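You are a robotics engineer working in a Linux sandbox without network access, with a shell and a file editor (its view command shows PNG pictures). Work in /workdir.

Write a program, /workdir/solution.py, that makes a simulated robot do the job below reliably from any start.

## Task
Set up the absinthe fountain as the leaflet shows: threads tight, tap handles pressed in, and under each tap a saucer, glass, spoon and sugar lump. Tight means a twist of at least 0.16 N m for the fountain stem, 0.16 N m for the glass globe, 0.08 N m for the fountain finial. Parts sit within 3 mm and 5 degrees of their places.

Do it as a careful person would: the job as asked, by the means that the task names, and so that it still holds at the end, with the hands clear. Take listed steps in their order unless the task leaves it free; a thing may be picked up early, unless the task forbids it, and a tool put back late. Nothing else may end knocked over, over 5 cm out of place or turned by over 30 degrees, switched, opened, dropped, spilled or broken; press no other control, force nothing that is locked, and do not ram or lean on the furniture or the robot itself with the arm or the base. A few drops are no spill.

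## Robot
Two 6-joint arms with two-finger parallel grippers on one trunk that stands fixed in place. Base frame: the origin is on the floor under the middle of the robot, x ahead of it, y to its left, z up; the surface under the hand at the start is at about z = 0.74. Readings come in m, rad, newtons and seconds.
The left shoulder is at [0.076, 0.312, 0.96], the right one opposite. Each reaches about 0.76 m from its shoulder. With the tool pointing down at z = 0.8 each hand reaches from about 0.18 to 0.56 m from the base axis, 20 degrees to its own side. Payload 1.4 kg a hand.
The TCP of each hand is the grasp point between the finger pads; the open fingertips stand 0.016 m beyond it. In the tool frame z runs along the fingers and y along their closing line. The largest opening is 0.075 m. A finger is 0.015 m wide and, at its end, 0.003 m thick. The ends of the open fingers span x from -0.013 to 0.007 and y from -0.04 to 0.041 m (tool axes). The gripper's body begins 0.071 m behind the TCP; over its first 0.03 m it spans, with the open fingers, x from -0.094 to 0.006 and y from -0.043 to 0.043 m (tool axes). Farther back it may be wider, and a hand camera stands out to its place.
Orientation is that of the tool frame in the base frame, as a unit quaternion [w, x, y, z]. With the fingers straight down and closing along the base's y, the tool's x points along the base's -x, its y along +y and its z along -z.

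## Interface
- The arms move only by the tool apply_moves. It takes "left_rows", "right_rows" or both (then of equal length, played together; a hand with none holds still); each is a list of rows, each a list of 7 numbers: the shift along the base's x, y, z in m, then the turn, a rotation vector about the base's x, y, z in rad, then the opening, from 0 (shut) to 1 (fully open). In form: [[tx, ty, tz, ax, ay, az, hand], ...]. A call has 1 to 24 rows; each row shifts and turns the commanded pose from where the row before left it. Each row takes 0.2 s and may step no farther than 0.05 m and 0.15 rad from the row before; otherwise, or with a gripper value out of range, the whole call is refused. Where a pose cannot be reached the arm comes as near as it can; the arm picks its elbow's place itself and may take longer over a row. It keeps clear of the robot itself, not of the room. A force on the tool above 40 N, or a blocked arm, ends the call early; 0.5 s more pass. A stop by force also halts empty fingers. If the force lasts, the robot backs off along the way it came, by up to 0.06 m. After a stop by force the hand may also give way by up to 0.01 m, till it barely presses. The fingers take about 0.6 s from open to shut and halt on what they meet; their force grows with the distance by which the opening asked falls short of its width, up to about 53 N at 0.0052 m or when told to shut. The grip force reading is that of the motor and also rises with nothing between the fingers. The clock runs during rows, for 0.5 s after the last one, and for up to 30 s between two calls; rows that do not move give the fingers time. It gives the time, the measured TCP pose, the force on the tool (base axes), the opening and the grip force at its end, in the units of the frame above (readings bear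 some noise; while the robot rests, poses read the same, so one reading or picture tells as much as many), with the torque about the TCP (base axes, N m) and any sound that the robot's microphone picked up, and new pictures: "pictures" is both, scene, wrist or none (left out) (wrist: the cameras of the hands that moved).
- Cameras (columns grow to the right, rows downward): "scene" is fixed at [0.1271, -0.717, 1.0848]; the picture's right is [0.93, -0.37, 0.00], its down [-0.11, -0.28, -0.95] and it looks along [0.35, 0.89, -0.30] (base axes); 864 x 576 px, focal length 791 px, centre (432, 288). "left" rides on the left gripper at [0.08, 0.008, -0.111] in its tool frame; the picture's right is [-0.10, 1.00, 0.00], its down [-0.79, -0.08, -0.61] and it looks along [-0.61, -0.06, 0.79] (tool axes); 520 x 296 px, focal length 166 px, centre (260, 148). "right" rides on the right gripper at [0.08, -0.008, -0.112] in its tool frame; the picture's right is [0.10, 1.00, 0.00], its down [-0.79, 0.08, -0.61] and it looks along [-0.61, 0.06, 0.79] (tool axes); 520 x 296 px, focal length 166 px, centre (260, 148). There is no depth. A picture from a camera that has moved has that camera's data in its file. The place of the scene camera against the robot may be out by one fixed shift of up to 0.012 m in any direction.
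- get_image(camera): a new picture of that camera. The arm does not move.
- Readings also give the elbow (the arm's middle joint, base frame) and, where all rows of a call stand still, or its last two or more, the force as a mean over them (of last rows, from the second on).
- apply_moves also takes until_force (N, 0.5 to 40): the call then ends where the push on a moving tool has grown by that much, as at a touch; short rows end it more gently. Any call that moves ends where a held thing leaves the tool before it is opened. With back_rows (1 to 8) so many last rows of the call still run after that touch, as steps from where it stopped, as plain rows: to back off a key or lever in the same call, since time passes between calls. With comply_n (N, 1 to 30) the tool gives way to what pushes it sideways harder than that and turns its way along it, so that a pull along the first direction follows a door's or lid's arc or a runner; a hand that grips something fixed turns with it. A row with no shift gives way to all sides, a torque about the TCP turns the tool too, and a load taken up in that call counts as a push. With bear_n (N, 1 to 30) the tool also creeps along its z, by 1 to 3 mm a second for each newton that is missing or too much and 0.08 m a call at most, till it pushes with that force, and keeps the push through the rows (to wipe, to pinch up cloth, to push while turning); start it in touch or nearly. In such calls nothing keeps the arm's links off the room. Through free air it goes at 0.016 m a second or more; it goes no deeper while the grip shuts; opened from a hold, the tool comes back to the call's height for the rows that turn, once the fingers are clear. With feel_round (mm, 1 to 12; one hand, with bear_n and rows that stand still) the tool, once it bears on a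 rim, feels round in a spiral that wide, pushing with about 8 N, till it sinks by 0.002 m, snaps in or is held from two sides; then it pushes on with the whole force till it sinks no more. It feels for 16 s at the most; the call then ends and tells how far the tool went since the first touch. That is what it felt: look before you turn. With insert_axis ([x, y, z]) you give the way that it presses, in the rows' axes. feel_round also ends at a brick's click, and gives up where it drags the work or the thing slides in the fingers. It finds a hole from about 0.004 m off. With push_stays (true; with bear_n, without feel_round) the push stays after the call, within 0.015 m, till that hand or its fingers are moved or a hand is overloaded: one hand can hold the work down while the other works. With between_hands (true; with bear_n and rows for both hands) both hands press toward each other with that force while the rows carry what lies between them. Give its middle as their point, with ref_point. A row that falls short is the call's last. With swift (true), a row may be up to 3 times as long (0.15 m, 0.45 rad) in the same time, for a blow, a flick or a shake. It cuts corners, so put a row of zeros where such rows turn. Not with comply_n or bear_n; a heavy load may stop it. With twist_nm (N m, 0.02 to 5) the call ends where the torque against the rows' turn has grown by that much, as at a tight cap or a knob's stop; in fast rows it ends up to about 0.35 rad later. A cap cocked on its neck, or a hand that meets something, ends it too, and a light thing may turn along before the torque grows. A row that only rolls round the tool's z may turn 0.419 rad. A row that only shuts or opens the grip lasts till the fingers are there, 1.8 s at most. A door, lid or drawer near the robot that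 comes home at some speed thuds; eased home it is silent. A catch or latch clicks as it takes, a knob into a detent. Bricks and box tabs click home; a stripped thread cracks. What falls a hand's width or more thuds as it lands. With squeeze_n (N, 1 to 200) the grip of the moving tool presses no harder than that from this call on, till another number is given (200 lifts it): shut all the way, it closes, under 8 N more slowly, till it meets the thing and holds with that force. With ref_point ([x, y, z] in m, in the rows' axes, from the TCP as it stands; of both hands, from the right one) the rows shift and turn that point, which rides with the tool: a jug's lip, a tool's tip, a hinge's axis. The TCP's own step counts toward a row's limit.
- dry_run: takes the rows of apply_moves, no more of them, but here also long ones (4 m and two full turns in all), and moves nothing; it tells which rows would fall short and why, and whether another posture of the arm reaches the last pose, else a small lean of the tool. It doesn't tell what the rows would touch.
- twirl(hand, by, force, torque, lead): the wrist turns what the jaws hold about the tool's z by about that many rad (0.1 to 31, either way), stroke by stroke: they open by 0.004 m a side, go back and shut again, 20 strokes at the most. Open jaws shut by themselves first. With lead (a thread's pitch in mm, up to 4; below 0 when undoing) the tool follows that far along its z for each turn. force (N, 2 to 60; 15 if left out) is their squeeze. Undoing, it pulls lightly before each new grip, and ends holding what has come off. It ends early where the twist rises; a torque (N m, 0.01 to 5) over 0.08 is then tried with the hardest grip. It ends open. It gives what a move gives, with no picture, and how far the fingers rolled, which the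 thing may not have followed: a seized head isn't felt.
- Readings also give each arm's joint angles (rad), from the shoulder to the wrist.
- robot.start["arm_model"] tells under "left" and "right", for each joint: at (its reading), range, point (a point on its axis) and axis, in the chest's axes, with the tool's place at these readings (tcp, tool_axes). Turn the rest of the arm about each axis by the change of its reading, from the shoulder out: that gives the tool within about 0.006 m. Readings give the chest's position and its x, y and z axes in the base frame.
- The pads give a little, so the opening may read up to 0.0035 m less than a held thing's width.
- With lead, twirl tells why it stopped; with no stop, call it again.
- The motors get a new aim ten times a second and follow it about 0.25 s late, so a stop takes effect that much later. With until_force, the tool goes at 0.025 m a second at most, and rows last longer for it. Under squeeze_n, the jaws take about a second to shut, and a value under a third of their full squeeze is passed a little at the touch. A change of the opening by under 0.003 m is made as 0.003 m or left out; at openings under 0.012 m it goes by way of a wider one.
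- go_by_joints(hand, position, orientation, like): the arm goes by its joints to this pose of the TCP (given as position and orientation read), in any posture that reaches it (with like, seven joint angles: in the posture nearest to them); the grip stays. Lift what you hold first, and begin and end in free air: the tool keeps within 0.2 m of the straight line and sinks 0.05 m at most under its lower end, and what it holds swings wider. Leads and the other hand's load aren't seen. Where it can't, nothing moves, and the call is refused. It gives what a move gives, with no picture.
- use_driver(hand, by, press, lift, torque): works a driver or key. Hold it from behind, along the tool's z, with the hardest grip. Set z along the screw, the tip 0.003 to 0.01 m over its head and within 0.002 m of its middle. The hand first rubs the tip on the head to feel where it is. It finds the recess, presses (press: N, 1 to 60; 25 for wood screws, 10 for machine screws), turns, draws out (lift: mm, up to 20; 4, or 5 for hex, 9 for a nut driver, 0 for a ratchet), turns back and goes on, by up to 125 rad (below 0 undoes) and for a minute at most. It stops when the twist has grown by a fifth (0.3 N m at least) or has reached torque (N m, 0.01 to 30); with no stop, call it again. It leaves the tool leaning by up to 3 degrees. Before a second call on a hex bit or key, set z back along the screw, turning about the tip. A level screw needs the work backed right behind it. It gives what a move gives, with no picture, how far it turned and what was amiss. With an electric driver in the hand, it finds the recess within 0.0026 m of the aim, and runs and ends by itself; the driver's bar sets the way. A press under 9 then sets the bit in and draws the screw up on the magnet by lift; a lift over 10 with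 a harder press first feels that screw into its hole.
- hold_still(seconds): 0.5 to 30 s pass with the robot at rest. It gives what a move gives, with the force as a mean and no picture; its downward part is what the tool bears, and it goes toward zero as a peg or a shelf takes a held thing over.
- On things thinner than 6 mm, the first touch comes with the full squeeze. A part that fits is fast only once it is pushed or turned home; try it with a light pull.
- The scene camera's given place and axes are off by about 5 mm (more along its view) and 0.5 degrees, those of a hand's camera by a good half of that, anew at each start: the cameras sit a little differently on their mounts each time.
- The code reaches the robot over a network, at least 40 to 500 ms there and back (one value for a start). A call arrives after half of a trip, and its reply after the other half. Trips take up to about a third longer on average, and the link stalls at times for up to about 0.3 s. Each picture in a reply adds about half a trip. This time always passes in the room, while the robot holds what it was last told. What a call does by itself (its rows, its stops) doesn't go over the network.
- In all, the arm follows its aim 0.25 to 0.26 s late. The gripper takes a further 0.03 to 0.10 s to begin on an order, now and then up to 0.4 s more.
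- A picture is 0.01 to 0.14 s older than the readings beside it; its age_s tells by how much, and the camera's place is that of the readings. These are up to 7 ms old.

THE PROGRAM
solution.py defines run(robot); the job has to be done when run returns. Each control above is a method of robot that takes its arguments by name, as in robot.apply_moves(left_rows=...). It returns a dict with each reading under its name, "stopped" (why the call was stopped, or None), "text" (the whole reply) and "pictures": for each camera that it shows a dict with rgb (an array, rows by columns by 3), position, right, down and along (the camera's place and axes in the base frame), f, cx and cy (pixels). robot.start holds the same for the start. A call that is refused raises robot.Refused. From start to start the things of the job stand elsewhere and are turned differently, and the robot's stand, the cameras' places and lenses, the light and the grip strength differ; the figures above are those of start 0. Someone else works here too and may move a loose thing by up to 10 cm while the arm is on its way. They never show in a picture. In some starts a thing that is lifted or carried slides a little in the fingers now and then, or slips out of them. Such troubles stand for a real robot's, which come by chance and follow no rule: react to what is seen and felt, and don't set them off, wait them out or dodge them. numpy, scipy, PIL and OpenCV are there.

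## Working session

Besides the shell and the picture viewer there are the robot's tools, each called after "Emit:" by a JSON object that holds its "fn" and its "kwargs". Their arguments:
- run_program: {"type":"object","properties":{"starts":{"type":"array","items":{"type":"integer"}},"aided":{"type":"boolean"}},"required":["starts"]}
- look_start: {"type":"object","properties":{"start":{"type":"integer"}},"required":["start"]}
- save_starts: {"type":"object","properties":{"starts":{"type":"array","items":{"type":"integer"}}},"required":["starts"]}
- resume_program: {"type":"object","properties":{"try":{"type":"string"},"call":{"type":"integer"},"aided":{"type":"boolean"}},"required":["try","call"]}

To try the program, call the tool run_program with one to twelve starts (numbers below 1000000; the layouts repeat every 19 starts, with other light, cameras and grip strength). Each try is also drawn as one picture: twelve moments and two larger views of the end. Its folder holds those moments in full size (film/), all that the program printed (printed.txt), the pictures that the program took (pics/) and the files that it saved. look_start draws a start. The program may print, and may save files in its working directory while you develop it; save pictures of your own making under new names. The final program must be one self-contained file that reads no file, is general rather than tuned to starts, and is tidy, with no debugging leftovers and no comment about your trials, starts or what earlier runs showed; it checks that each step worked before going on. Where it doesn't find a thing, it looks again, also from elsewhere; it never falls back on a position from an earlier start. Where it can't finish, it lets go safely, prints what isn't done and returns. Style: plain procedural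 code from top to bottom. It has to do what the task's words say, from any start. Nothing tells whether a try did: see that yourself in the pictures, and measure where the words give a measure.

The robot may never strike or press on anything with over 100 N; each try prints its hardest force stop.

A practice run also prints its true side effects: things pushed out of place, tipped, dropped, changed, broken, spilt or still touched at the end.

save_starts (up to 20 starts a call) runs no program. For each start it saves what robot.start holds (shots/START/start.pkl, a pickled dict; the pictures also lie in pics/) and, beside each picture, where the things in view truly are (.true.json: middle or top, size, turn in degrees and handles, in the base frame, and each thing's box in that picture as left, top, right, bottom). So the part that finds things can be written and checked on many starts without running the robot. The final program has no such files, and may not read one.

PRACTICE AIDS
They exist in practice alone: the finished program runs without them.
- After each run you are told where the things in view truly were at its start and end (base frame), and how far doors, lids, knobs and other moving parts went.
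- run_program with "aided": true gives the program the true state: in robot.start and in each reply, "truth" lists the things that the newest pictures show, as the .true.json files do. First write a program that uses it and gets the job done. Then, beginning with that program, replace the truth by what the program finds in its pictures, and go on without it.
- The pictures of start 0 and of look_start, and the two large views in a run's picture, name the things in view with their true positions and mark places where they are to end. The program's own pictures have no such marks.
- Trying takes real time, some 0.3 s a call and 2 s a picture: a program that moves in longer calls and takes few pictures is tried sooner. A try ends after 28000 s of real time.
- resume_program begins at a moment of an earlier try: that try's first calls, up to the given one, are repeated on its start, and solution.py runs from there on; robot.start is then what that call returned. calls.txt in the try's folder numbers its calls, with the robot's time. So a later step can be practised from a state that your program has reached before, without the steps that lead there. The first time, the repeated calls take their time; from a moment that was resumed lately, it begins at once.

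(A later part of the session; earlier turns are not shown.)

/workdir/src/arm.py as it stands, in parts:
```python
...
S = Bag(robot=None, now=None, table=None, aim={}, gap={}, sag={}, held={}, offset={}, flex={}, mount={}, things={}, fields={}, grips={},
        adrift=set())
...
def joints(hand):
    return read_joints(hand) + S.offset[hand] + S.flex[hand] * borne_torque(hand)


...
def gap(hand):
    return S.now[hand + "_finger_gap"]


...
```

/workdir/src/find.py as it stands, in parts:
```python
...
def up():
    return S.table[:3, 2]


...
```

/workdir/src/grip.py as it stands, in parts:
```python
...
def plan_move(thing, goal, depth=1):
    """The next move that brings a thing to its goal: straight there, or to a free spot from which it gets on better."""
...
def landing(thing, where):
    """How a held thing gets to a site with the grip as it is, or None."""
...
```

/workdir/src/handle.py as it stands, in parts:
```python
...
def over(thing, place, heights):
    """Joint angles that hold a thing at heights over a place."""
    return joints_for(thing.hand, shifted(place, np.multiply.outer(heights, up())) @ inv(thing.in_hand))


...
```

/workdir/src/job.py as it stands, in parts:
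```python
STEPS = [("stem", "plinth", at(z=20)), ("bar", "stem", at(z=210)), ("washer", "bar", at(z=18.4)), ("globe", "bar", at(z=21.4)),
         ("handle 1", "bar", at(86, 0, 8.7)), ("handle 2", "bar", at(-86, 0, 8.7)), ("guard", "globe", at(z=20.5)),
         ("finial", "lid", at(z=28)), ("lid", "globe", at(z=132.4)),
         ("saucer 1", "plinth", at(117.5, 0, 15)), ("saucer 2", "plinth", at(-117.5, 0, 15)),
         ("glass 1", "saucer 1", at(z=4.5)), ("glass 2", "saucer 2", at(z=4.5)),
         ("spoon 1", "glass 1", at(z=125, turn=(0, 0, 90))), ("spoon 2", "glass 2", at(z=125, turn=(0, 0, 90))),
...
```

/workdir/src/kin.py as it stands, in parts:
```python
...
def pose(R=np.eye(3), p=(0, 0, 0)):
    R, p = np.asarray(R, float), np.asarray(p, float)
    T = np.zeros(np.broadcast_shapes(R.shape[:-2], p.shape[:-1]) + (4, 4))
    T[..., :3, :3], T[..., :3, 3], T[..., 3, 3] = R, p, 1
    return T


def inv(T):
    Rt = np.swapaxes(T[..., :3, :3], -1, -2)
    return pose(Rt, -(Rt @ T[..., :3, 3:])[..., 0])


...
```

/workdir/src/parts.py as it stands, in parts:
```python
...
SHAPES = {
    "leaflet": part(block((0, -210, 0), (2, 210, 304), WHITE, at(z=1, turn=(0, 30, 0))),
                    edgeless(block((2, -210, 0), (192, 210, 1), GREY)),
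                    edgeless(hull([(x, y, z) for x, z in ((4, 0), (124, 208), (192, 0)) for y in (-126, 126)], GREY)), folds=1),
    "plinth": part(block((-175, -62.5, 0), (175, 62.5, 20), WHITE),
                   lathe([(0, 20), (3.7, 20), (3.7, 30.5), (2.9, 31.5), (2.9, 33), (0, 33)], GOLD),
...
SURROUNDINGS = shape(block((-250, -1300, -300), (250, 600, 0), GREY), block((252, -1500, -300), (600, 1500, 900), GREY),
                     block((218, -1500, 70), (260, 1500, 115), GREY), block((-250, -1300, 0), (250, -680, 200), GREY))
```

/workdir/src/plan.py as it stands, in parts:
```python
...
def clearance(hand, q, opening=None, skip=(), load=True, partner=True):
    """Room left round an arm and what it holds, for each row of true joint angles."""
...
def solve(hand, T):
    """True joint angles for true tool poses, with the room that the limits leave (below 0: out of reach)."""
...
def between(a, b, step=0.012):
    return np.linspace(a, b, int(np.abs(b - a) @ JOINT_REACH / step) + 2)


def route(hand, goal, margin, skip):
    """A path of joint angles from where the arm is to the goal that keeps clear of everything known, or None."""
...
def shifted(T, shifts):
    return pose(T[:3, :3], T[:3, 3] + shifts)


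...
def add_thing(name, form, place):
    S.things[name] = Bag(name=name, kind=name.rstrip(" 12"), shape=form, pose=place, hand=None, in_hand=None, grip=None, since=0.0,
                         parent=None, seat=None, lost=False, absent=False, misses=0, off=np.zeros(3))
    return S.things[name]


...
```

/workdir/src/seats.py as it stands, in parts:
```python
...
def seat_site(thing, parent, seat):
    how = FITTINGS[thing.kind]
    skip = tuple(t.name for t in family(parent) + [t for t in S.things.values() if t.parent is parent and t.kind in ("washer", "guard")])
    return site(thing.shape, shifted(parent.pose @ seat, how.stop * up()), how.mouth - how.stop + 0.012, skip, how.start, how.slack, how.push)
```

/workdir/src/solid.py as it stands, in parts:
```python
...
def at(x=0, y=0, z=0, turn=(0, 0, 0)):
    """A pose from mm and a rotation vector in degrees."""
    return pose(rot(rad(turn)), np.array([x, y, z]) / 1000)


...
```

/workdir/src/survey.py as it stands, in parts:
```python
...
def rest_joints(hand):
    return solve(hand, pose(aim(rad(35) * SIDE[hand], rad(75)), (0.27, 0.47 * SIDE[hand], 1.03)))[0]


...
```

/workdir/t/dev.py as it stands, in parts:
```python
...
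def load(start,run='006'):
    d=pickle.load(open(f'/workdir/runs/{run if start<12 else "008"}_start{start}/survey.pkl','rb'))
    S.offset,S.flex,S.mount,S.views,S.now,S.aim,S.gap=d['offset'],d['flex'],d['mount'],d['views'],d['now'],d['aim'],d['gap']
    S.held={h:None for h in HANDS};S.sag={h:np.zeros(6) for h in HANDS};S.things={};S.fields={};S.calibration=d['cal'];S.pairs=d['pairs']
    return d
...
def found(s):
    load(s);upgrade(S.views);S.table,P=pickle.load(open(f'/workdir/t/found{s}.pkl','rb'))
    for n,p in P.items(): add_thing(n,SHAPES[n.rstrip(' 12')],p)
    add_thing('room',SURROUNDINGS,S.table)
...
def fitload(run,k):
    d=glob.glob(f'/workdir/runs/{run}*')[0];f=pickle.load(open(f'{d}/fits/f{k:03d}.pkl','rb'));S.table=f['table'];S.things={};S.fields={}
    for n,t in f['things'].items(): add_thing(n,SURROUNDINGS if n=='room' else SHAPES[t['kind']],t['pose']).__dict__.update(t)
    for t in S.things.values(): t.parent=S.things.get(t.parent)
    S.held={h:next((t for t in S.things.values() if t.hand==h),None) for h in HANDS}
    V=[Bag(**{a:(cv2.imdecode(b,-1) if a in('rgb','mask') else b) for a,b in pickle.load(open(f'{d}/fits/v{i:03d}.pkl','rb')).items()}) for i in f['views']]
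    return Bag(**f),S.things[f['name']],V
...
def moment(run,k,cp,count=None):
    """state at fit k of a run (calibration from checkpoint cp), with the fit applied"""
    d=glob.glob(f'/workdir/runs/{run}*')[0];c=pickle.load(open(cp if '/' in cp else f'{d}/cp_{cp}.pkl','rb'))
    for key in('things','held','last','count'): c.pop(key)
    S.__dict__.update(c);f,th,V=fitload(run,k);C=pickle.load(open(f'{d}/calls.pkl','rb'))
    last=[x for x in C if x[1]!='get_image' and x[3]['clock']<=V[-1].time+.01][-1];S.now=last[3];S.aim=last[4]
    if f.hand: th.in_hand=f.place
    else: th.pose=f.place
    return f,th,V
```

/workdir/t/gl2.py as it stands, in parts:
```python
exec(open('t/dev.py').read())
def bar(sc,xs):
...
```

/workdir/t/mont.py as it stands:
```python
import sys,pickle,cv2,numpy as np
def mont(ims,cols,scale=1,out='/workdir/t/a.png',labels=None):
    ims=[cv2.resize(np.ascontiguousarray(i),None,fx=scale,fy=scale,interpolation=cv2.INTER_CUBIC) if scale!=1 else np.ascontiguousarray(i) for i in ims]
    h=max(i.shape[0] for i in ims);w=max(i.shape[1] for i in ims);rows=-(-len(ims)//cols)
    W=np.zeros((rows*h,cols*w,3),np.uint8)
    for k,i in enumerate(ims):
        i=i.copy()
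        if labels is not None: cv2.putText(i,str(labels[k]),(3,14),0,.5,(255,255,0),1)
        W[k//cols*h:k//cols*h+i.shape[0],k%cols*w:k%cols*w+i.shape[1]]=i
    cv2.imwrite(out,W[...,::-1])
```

View /workdir/t/a.png

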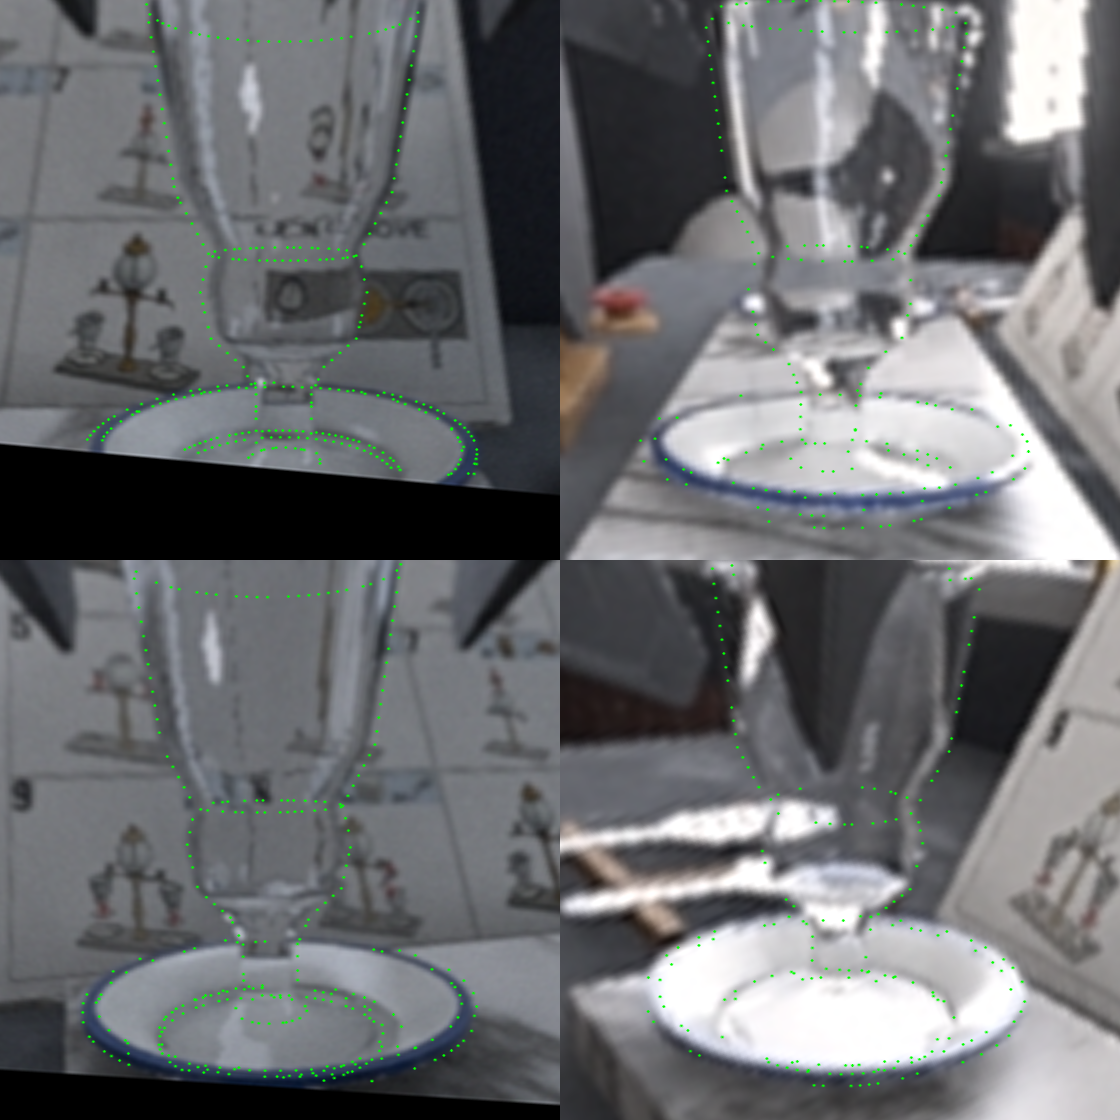

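```bash
cd /workdir; python3 - <<'E'
s=open('t/dev.py').read()
s=s.replace("for n,t in f['things'].items(): add_thing(n,SURROUNDINGS if n=='room' else SHAPES[t['kind']],t['pose'])","for n,t in f['things'].items(): add_thing(n,SURROUNDINGS if n=='room' else SHAPES[t['kind'].replace('ghost ','')],t['pose'])")
s=s.replace("""c=pickle.load(open(cp if '/' in cp else f'{d}/cp_{cp}.pkl','rb'))
    for key in('things','held','last','count'): c.pop(key)
""","""st=int(d.split('start')[-1])
    if cp: c=pickle.load(open(cp if '/' in cp else f'{d}/cp_{cp}.pkl','rb'))
    else: load(st);c=dict(adrift=set())
    for key in('things','held','last','count'): c.pop(key,0)
""")
s+='''def ghosts():
    G={n:add_thing('ghost '+n,S.things[n].shape,np.eye(4)) for n,p,seat in STEPS[:2]+STEPS[3:6]}
    for n,p,seat in STEPS[:2]+STEPS[3:6]: G[n].pose=(G[p].pose if p in G else S.things[p].pose)@seat;G[n].since=1e9
'''
open('t/dev.py','w').write(s)
E
grep "\] " runs/036_start7/log.txt | cut -c1-100; python3 - <<'E'
exec(open('t/dev.py').read())
f,th,V=moment('036_start7',3,None);ghosts();S.gap['left']=0
goal=seat_site(th,S.things['plinth'],STEPS[9][2]);way=landing(th,goal)
q1=over(th,way.place,way.loaded[-1]@up());q0=joints('left')
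print(np.degrees(q0),np.degrees(q1),clearance('left',[q0,q1]))
for n in S.things:
    c=clearance('left',between(q0,q1),skip=[m for m in S.things if m!=n])
    if c.min()<.02: print(n,(c[::max(1,len(c)//20)]*1000).astype(int))
for m in (.035,.023,.014):
    t=time.time();print(m,route('left',q1,m,()) is not None,time.time()-t)
E
```

```text
    0 ===== saucer 1 left c3.0 at [ 0.  48.  15.9] w5/13 p35/36 to [383.2  26.1 755.5] final
    8   [0] place saucer 1 d[-1.9 -0.7 0.5] r[0.1 0.1 -0. ] sup [42] [140]
   12   [1] place saucer 1 d[0.8 0.4 -0.5] r[0.1 0.1 -0. ] sup [40 38] [133 130]
   14   [2] place saucer 1 d[0.1 0.7 -0.3] r[0. 0. -0.] sup [38 38 41] [124 114 126]
   18   shut, expected 4.6 F[ 0.8 -0.1  0.3] M[-0.02, 0.0, 0.0] gap 2.5 grip 29
   21   [3] hold saucer 1 d[-0.1 1.5 -1.6] r[-1.9 -0.3 -0.2] sup [41] [118]
[-29.721  65.062  60.097  70.129 143.992  17.133] [ 65.419  58.855  76.621  54.203 141.645  10.461] [0.018 0.012]
plinth [30 30 30 30 30 30 30 30 30 30 30 26 24 22 20 19 17 16 15 13 12]
leaflet [ 30  30  30  30   1 -34 -32 -43 -56 -50 -45 -34 -19 -22 -20 -15  -6   0  13  28  30]
stem [30 30 23  0  1 27 30 30 30 30 30 30 30 30 30 30 30 30 30 30 30]
glass 2 [17  7 18 30 30 30 30 30 30 30 30 30 30 30 30 30 30 30 30 30 30]
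ghost stem [30 30 30 30 30 30 30 30 30 30 20  6 -5 -9 12 23 15  5 13 23 30]
ghost bar [ 30  30  30  30  30  30  30  30  30  30  26  12   9   0 -18 -17   3  30  30  30  30]
ghost globe [ 30  30  30  30  30  30  30  30  14 -15 -44 -43 -39 -37 -30   0  28  30  30  30  30]
ghost handle 1 [ 30  30  30  30  30  30  30  30  30  30  30  30  20  -8 -20 -11  15  30  30  30  30]
ghost handle 2 [30 30 30 30 30 30 30 30 22 19 22 30 30 30 30 30 30 30 30 30 30]
0.035 False 0.9017140865325928
0.023 False 2.1005260944366455
0.014 False 1.3709635734558105
```

```bash
cd /workdir; cat t/g1.py; cat src/kin.py | sed -n 1,30p
```

```text
exec(open('/workdir/t/dev.py').read())
STEPS=[('stem','plinth',at(z=20)),('bar','stem',at(z=210)),('washer','bar',at(z=18.4)),('globe','bar',at(z=21.4)),('handle 1','bar',at(86,0,8.7)),('handle 2','bar',at(-86,0,8.7)),
('guard','globe',at(z=18.6)),('finial','lid',at(z=28)),('lid','globe',at(z=132.4)),('saucer 1','plinth',at(117.5,0,17)),('saucer 2','plinth',at(-117.5,0,17)),('glass 1','saucer 1',at(z=4.3)),('glass 2','saucer 2',at(z=4.3)),
('spoon 1','glass 1',at(z=124.5,turn=(0,0,90))),('spoon 2','glass 2',at(z=124.5,turn=(0,0,90))),('sugar 1','spoon 1',at(z=2)),('sugar 2','spoon 2',at(z=2))]
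def desc(m,w):
    T=w.place@m.grip.frame;return '%.0f'%np.degrees(np.arcsin(-T[2,2]))
def prep(s):
    found(s);pl=S.things['plinth']
    if pl.pose[1,0]>0: pl.pose=pl.pose@at(turn=(0,0,180))
if __name__=='__main__':
  for s in eval(sys.argv[1]):
    prep(s)
    for n,p,seat in STEPS:
        t=S.things[n];par=S.things[p];t0=time.time()
        if n=='lid': del S.things['finial'];t.kind='crowned lid';t.shape=SHAPES[t.kind]
        if len(sys.argv)<3 or n.rstrip(' 12') in sys.argv[2:]:
            goal=seat_site(t,par,seat);out=[];worst=0
            for k in range(4):
                m=plan_move(t,goal)
                if not m: out.append('NONE');worst=99;break
                out.append('%s c%.1f z%.0f p%s/%s'%(m.hand[0],m.cost,m.grip.contact[2]*1000,desc(m,m.start),desc(m,m.end)));t.pose=m.end.place;worst=max(worst,m.cost)
                if m.site is goal: out[-1]+=' +%.0f'%(1000*(t.pose[2,3]-goal.origin[2]));break
                out[-1]+=' @%.2f,%.2f%s'%(*middle(t)[:2],'u' if t.pose[2,2]>.9 else 'l')
            if worst>float(os.environ.get('W',0)) or len(out)>2: print('%2d %-9s %4.1fs %s'%(s,n,time.time()-t0,' => '.join(out)));sys.stdout.flush()
        t.pose=par.pose@seat;t.parent=par
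HANDS = ("left", "right")
SIDE = {"left": 1.0, "right": -1.0}
JOINTS = [0, 1, 3, 4, 5, 6]
Q_LOW = np.array([-2.583, -1.535, 0.035, -1.535, 0.035, -2.059])
Q_HIGH = np.array([3.019, 2.059, 3.054, 1.535, 3.106, 2.059])
SHOULDER_Z = 0.96
UPPER, FORE_X, FORE_Z, WRIST, PALM, CRANK = 0.264, 0.245, 0.06, 0.074, 0.1663, 0.044
EX, EY, EZ = np.eye(3)


def unit(v):
    v = np.asarray(v, float)
    return v / np.maximum(np.linalg.norm(v, axis=-1, keepdims=True), 1e-12)


def rot(v):
    return Rotation.from_rotvec(v).as_matrix()


def rotvec(R):
    return Rotation.from_matrix(R).as_rotvec()


def pose(R=np.eye(3), p=(0, 0, 0)):
    R, p = np.asarray(R, float), np.asarray(p, float)
    T = np.zeros(np.broadcast_shapes(R.shape[:-2], p.shape[:-1]) + (4, 4))
    T[..., :3, :3], T[..., :3, 3], T[..., 3, 3] = R, p, 1
    return T
```

```bash
cd /workdir; cat > t/g2.py <<'E'
exec(open('/workdir/t/dev.py').read())
P=[]
def add(s,label,hand,a,b,gap_,margin):
    h=S.held[hand]
    P.append(dict(s=s,label=label,hand=hand,a=a,b=b,gap=gap_,margin=margin,table=S.table,things={n:(t.kind,t.pose.copy()) for n,t in S.things.items()},held=h and (h.name,h.in_hand)))
for s in eval(sys.argv[1]):
    found(s);pl=S.things['plinth']
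    if pl.pose[1,0]>0: pl.pose=pl.pose@at(turn=(0,0,180))
    for n,p,seat in STEPS:
        t=S.things[n];par=S.things[p];t0=time.time();goal=seat_site(t,par,seat);out=[];worst=0
        for k in range(4):
            m=plan_move(t,goal)
            if not m: out.append('NONE');worst=99;break
            pit=lambda w:np.degrees(np.arcsin(-(w.place@m.grip.frame)[2,2]))
            out.append('%s c%.1f z%.0f p%.0f/%.0f'%(m.hand[0],m.cost,m.grip.contact[2]*1000,pit(m.start),pit(m.end)));worst=max(worst,m.cost)
            Q=lambda w,sh:solve(m.hand,shifted(w.place@m.grip.frame,sh))[0]
            t.pose=m.start.place;add(s,n+' to',m.hand,rest_joints(m.hand),Q(m.start,m.start.empty[-1]),m.grip.opening,.02)
            t.in_hand=inv(m.grip.frame);S.held[m.hand]=t;add(s,n+' carry',m.hand,Q(m.start,m.start.loaded[-1]),Q(m.end,m.end.loaded[-1]),m.grip.width,.035);S.held[m.hand]=None
            t.pose=m.end.place;add(s,n+' back',m.hand,Q(m.end,m.end.empty[-1]),rest_joints(m.hand),m.grip.opening,.02)
            if m.site is goal: break
        if worst>9 or len(out)>2 or n[:5]=='glass': print('%2d %-9s %4.1fs %s'%(s,n,time.time()-t0,' => '.join(out)),flush=True)
        t.pose=par.pose@seat;t.parent=par
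        if n=='finial': del S.things[n];par.kind='crowned lid';par.shape=SHAPES[par.kind]
pickle.dump(P,open('t/routes%s.pkl'%sys.argv[2],'wb'))
E
(python3 t/g2.py "range(0,19,2)" 0 > t/g2_0.txt 2>&1 &) ; python3 t/g2.py "range(1,19,2)" 1 > t/g2_1.txt 2>&1; sleep 20; cat t/g2_0.txt t/g2_1.txt
```

```text
 0 glass 1    0.5s l c4.1 z104 p8/8
 0 glass 2    0.4s l c1.8 z55 p25/25
 2 glass 1    0.6s l c2.0 z55 p25/25
 2 glass 2    0.5s l c2.8 z52 p27/28
 4 stem      17.8s NONE
 4 glass 1    0.4s l c1.1 z52 p27/28
 4 glass 2    0.4s l c1.1 z52 p27/28
 6 glass 1    0.5s l c1.2 z52 p28/27
 6 glass 2    0.4s l c1.2 z52 p27/28
 8 glass 1    0.5s l c1.2 z52 p28/28
 8 glass 2    0.4s l c2.2 z83 p16/16
10 stem      52.3s NONE
10 glass 1    0.4s l c2.1 z81 p24/24
10 glass 2    0.4s l c1.1 z52 p28/28
 1 glass 1    0.6s l c1.4 z53 p31/32
 1 glass 2    0.4s l c2.7 z104 p8/9
 3 glass 1    0.6s l c1.3 z53 p31/31
 3 glass 2    0.7s l c2.4 z47 p28/28
 5 glass 1    0.5s l c2.2 z79 p24/25
 5 glass 2    0.4s l c1.3 z53 p32/32
 7 glass 1    0.6s l c1.3 z53 p31/31
 7 glass 2    0.6s l c1.5 z53 p30/31
 9 stem       0.9s NONE
 9 glass 1    0.4s l c1.4 z53 p31/31
 9 glass 2    0.5s l c2.1 z50 p42/42
11 glass 1    0.5s l c2.6 z104 p8/8
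11 glass 2    0.4s l c1.3 z53 p31/31
11 sugar 2    8.1s l c3.0 z12 p40/40 => l c1.8 z12 p74/74 => l c2.3 z12 p54/54 => l c2.2 z12 p54/54
13 glass 1    0.8s l c1.3 z53 p31/31
13 glass 2    0.8s l c1.5 z50 p42/42
15 glass 1    0.4s l c1.3 z53 p31/31
15 glass 2    0.4s l c1.8 z53 p30/31
17 glass 1    0.5s l c1.3 z53 p31/31
17 glass 2    0.4s l c1.3 z53 p31/31
17 sugar 2    9.4s l c2.8 z12 p43/44 => l c2.8 z12 p44/44 => l c4.2 z12 p63/62
```

```bash
cd /workdir; wc -l src/*; ls t; ls -la t/routes*.pkl; cat t/g2_0.txt | tail -40; ps aux | grep python | head
```

```text
     1 src/ORDER
   184 src/arm.py
   120 src/calib.py
   262 src/find.py
   273 src/grip.py
   316 src/handle.py
    14 src/head.py
   137 src/job.py
   102 src/kin.py
   165 src/look.py
    88 src/parts.py
   217 src/plan.py
    36 src/seats.py
   197 src/sight.py
   162 src/solid.py
    46 src/survey.py
  2320 total
a.png
a1.py
a2.py
a3.py
a4.py
an1.py
an2.py
an3.py
an4.py
an5.py
an6.py
an7.py
b.png
c1.py
c2.py
cl.py
design.py
dev.py
e1.py
e10.py
e2.py
e3.py
e4.py
ed.py
ex1.py
ex2.py
ex3.py
ex4.py
ex5.py
f0.py
f1.py
f2.py
f3.py
found0.pkl
found1.pkl
found10.pkl
found11.pkl
found12.pkl
found13.pkl
found14.pkl
found15.pkl
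found16.pkl
found17.pkl
found18.pkl
found2.pkl
found3.pkl
found4.pkl
found5.pkl
found6.pkl
found7.pkl
found8.pkl
found9.pkl
g1.py
g2.py
g2_0.txt
g2_1.txt
g3.py
g4.py
g_a.txt
g_b.txt
gl1.py
gl2.py
h.py
h1.py
h2.py
k0.py
k1.py
lg.sh
m0.png
m1.py
m12.png
m18.png
m2.py
m3.py
m4.py
m5.py
m6.png
m6.py
mk.py
mont.py
o1.txt
o2.txt
ov.py
poses0.pkl
q1.py
q2.py
q3.py
q4.py
routes1.pkl
s1.py
s2.py
s3.py
s4.py
s5.py
sfm.py
tr.py
v1.py
v10.py
v11.py
v12.py
v2.py
v3.py
v4.py
v5.py
v6.py
v7.py
v8.py
v9.py
x10.py
x11.py
x12.py
x13.py
x14.py
x15.py
x16.py
x17.py
x18.py
x19.py
x20.py
x21.py
x22.py
x23.py
-rw-r--r-- 1 agent agent 2502177 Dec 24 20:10 t/routes1.pkl
 0 glass 1    0.5s l c4.1 z104 p8/8
 0 glass 2    0.4s l c1.8 z55 p25/25
 2 glass 1    0.6s l c2.0 z55 p25/25
 2 glass 2    0.5s l c2.8 z52 p27/28
 4 stem      17.8s NONE
 4 glass 1    0.4s l c1.1 z52 p27/28
 4 glass 2    0.4s l c1.1 z52 p27/28
 6 glass 1    0.5s l c1.2 z52 p28/27
 6 glass 2    0.4s l c1.2 z52 p27/28
 8 glass 1    0.5s l c1.2 z52 p28/28
 8 glass 2    0.4s l c2.2 z83 p16/16
10 stem      52.3s NONE
10 glass 1    0.4s l c2.1 z81 p24/24
10 glass 2    0.4s l c1.1 z52 p28/28
12 glass 1    0.4s l c1.3 z52 p28/28
12 glass 2    0.4s l c2.2 z48 p30/30
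12 sugar 2    7.3s l c2.8 z11 p45/46 => l c2.7 z12 p45/46 => r c1.4 z12 p89/89 => l c2.4 z11 p52/53
14 stem      29.8s NONE
agent     7527  0.0  0.0   4320  2684 ?        S    20:11   0:00 grep python
```

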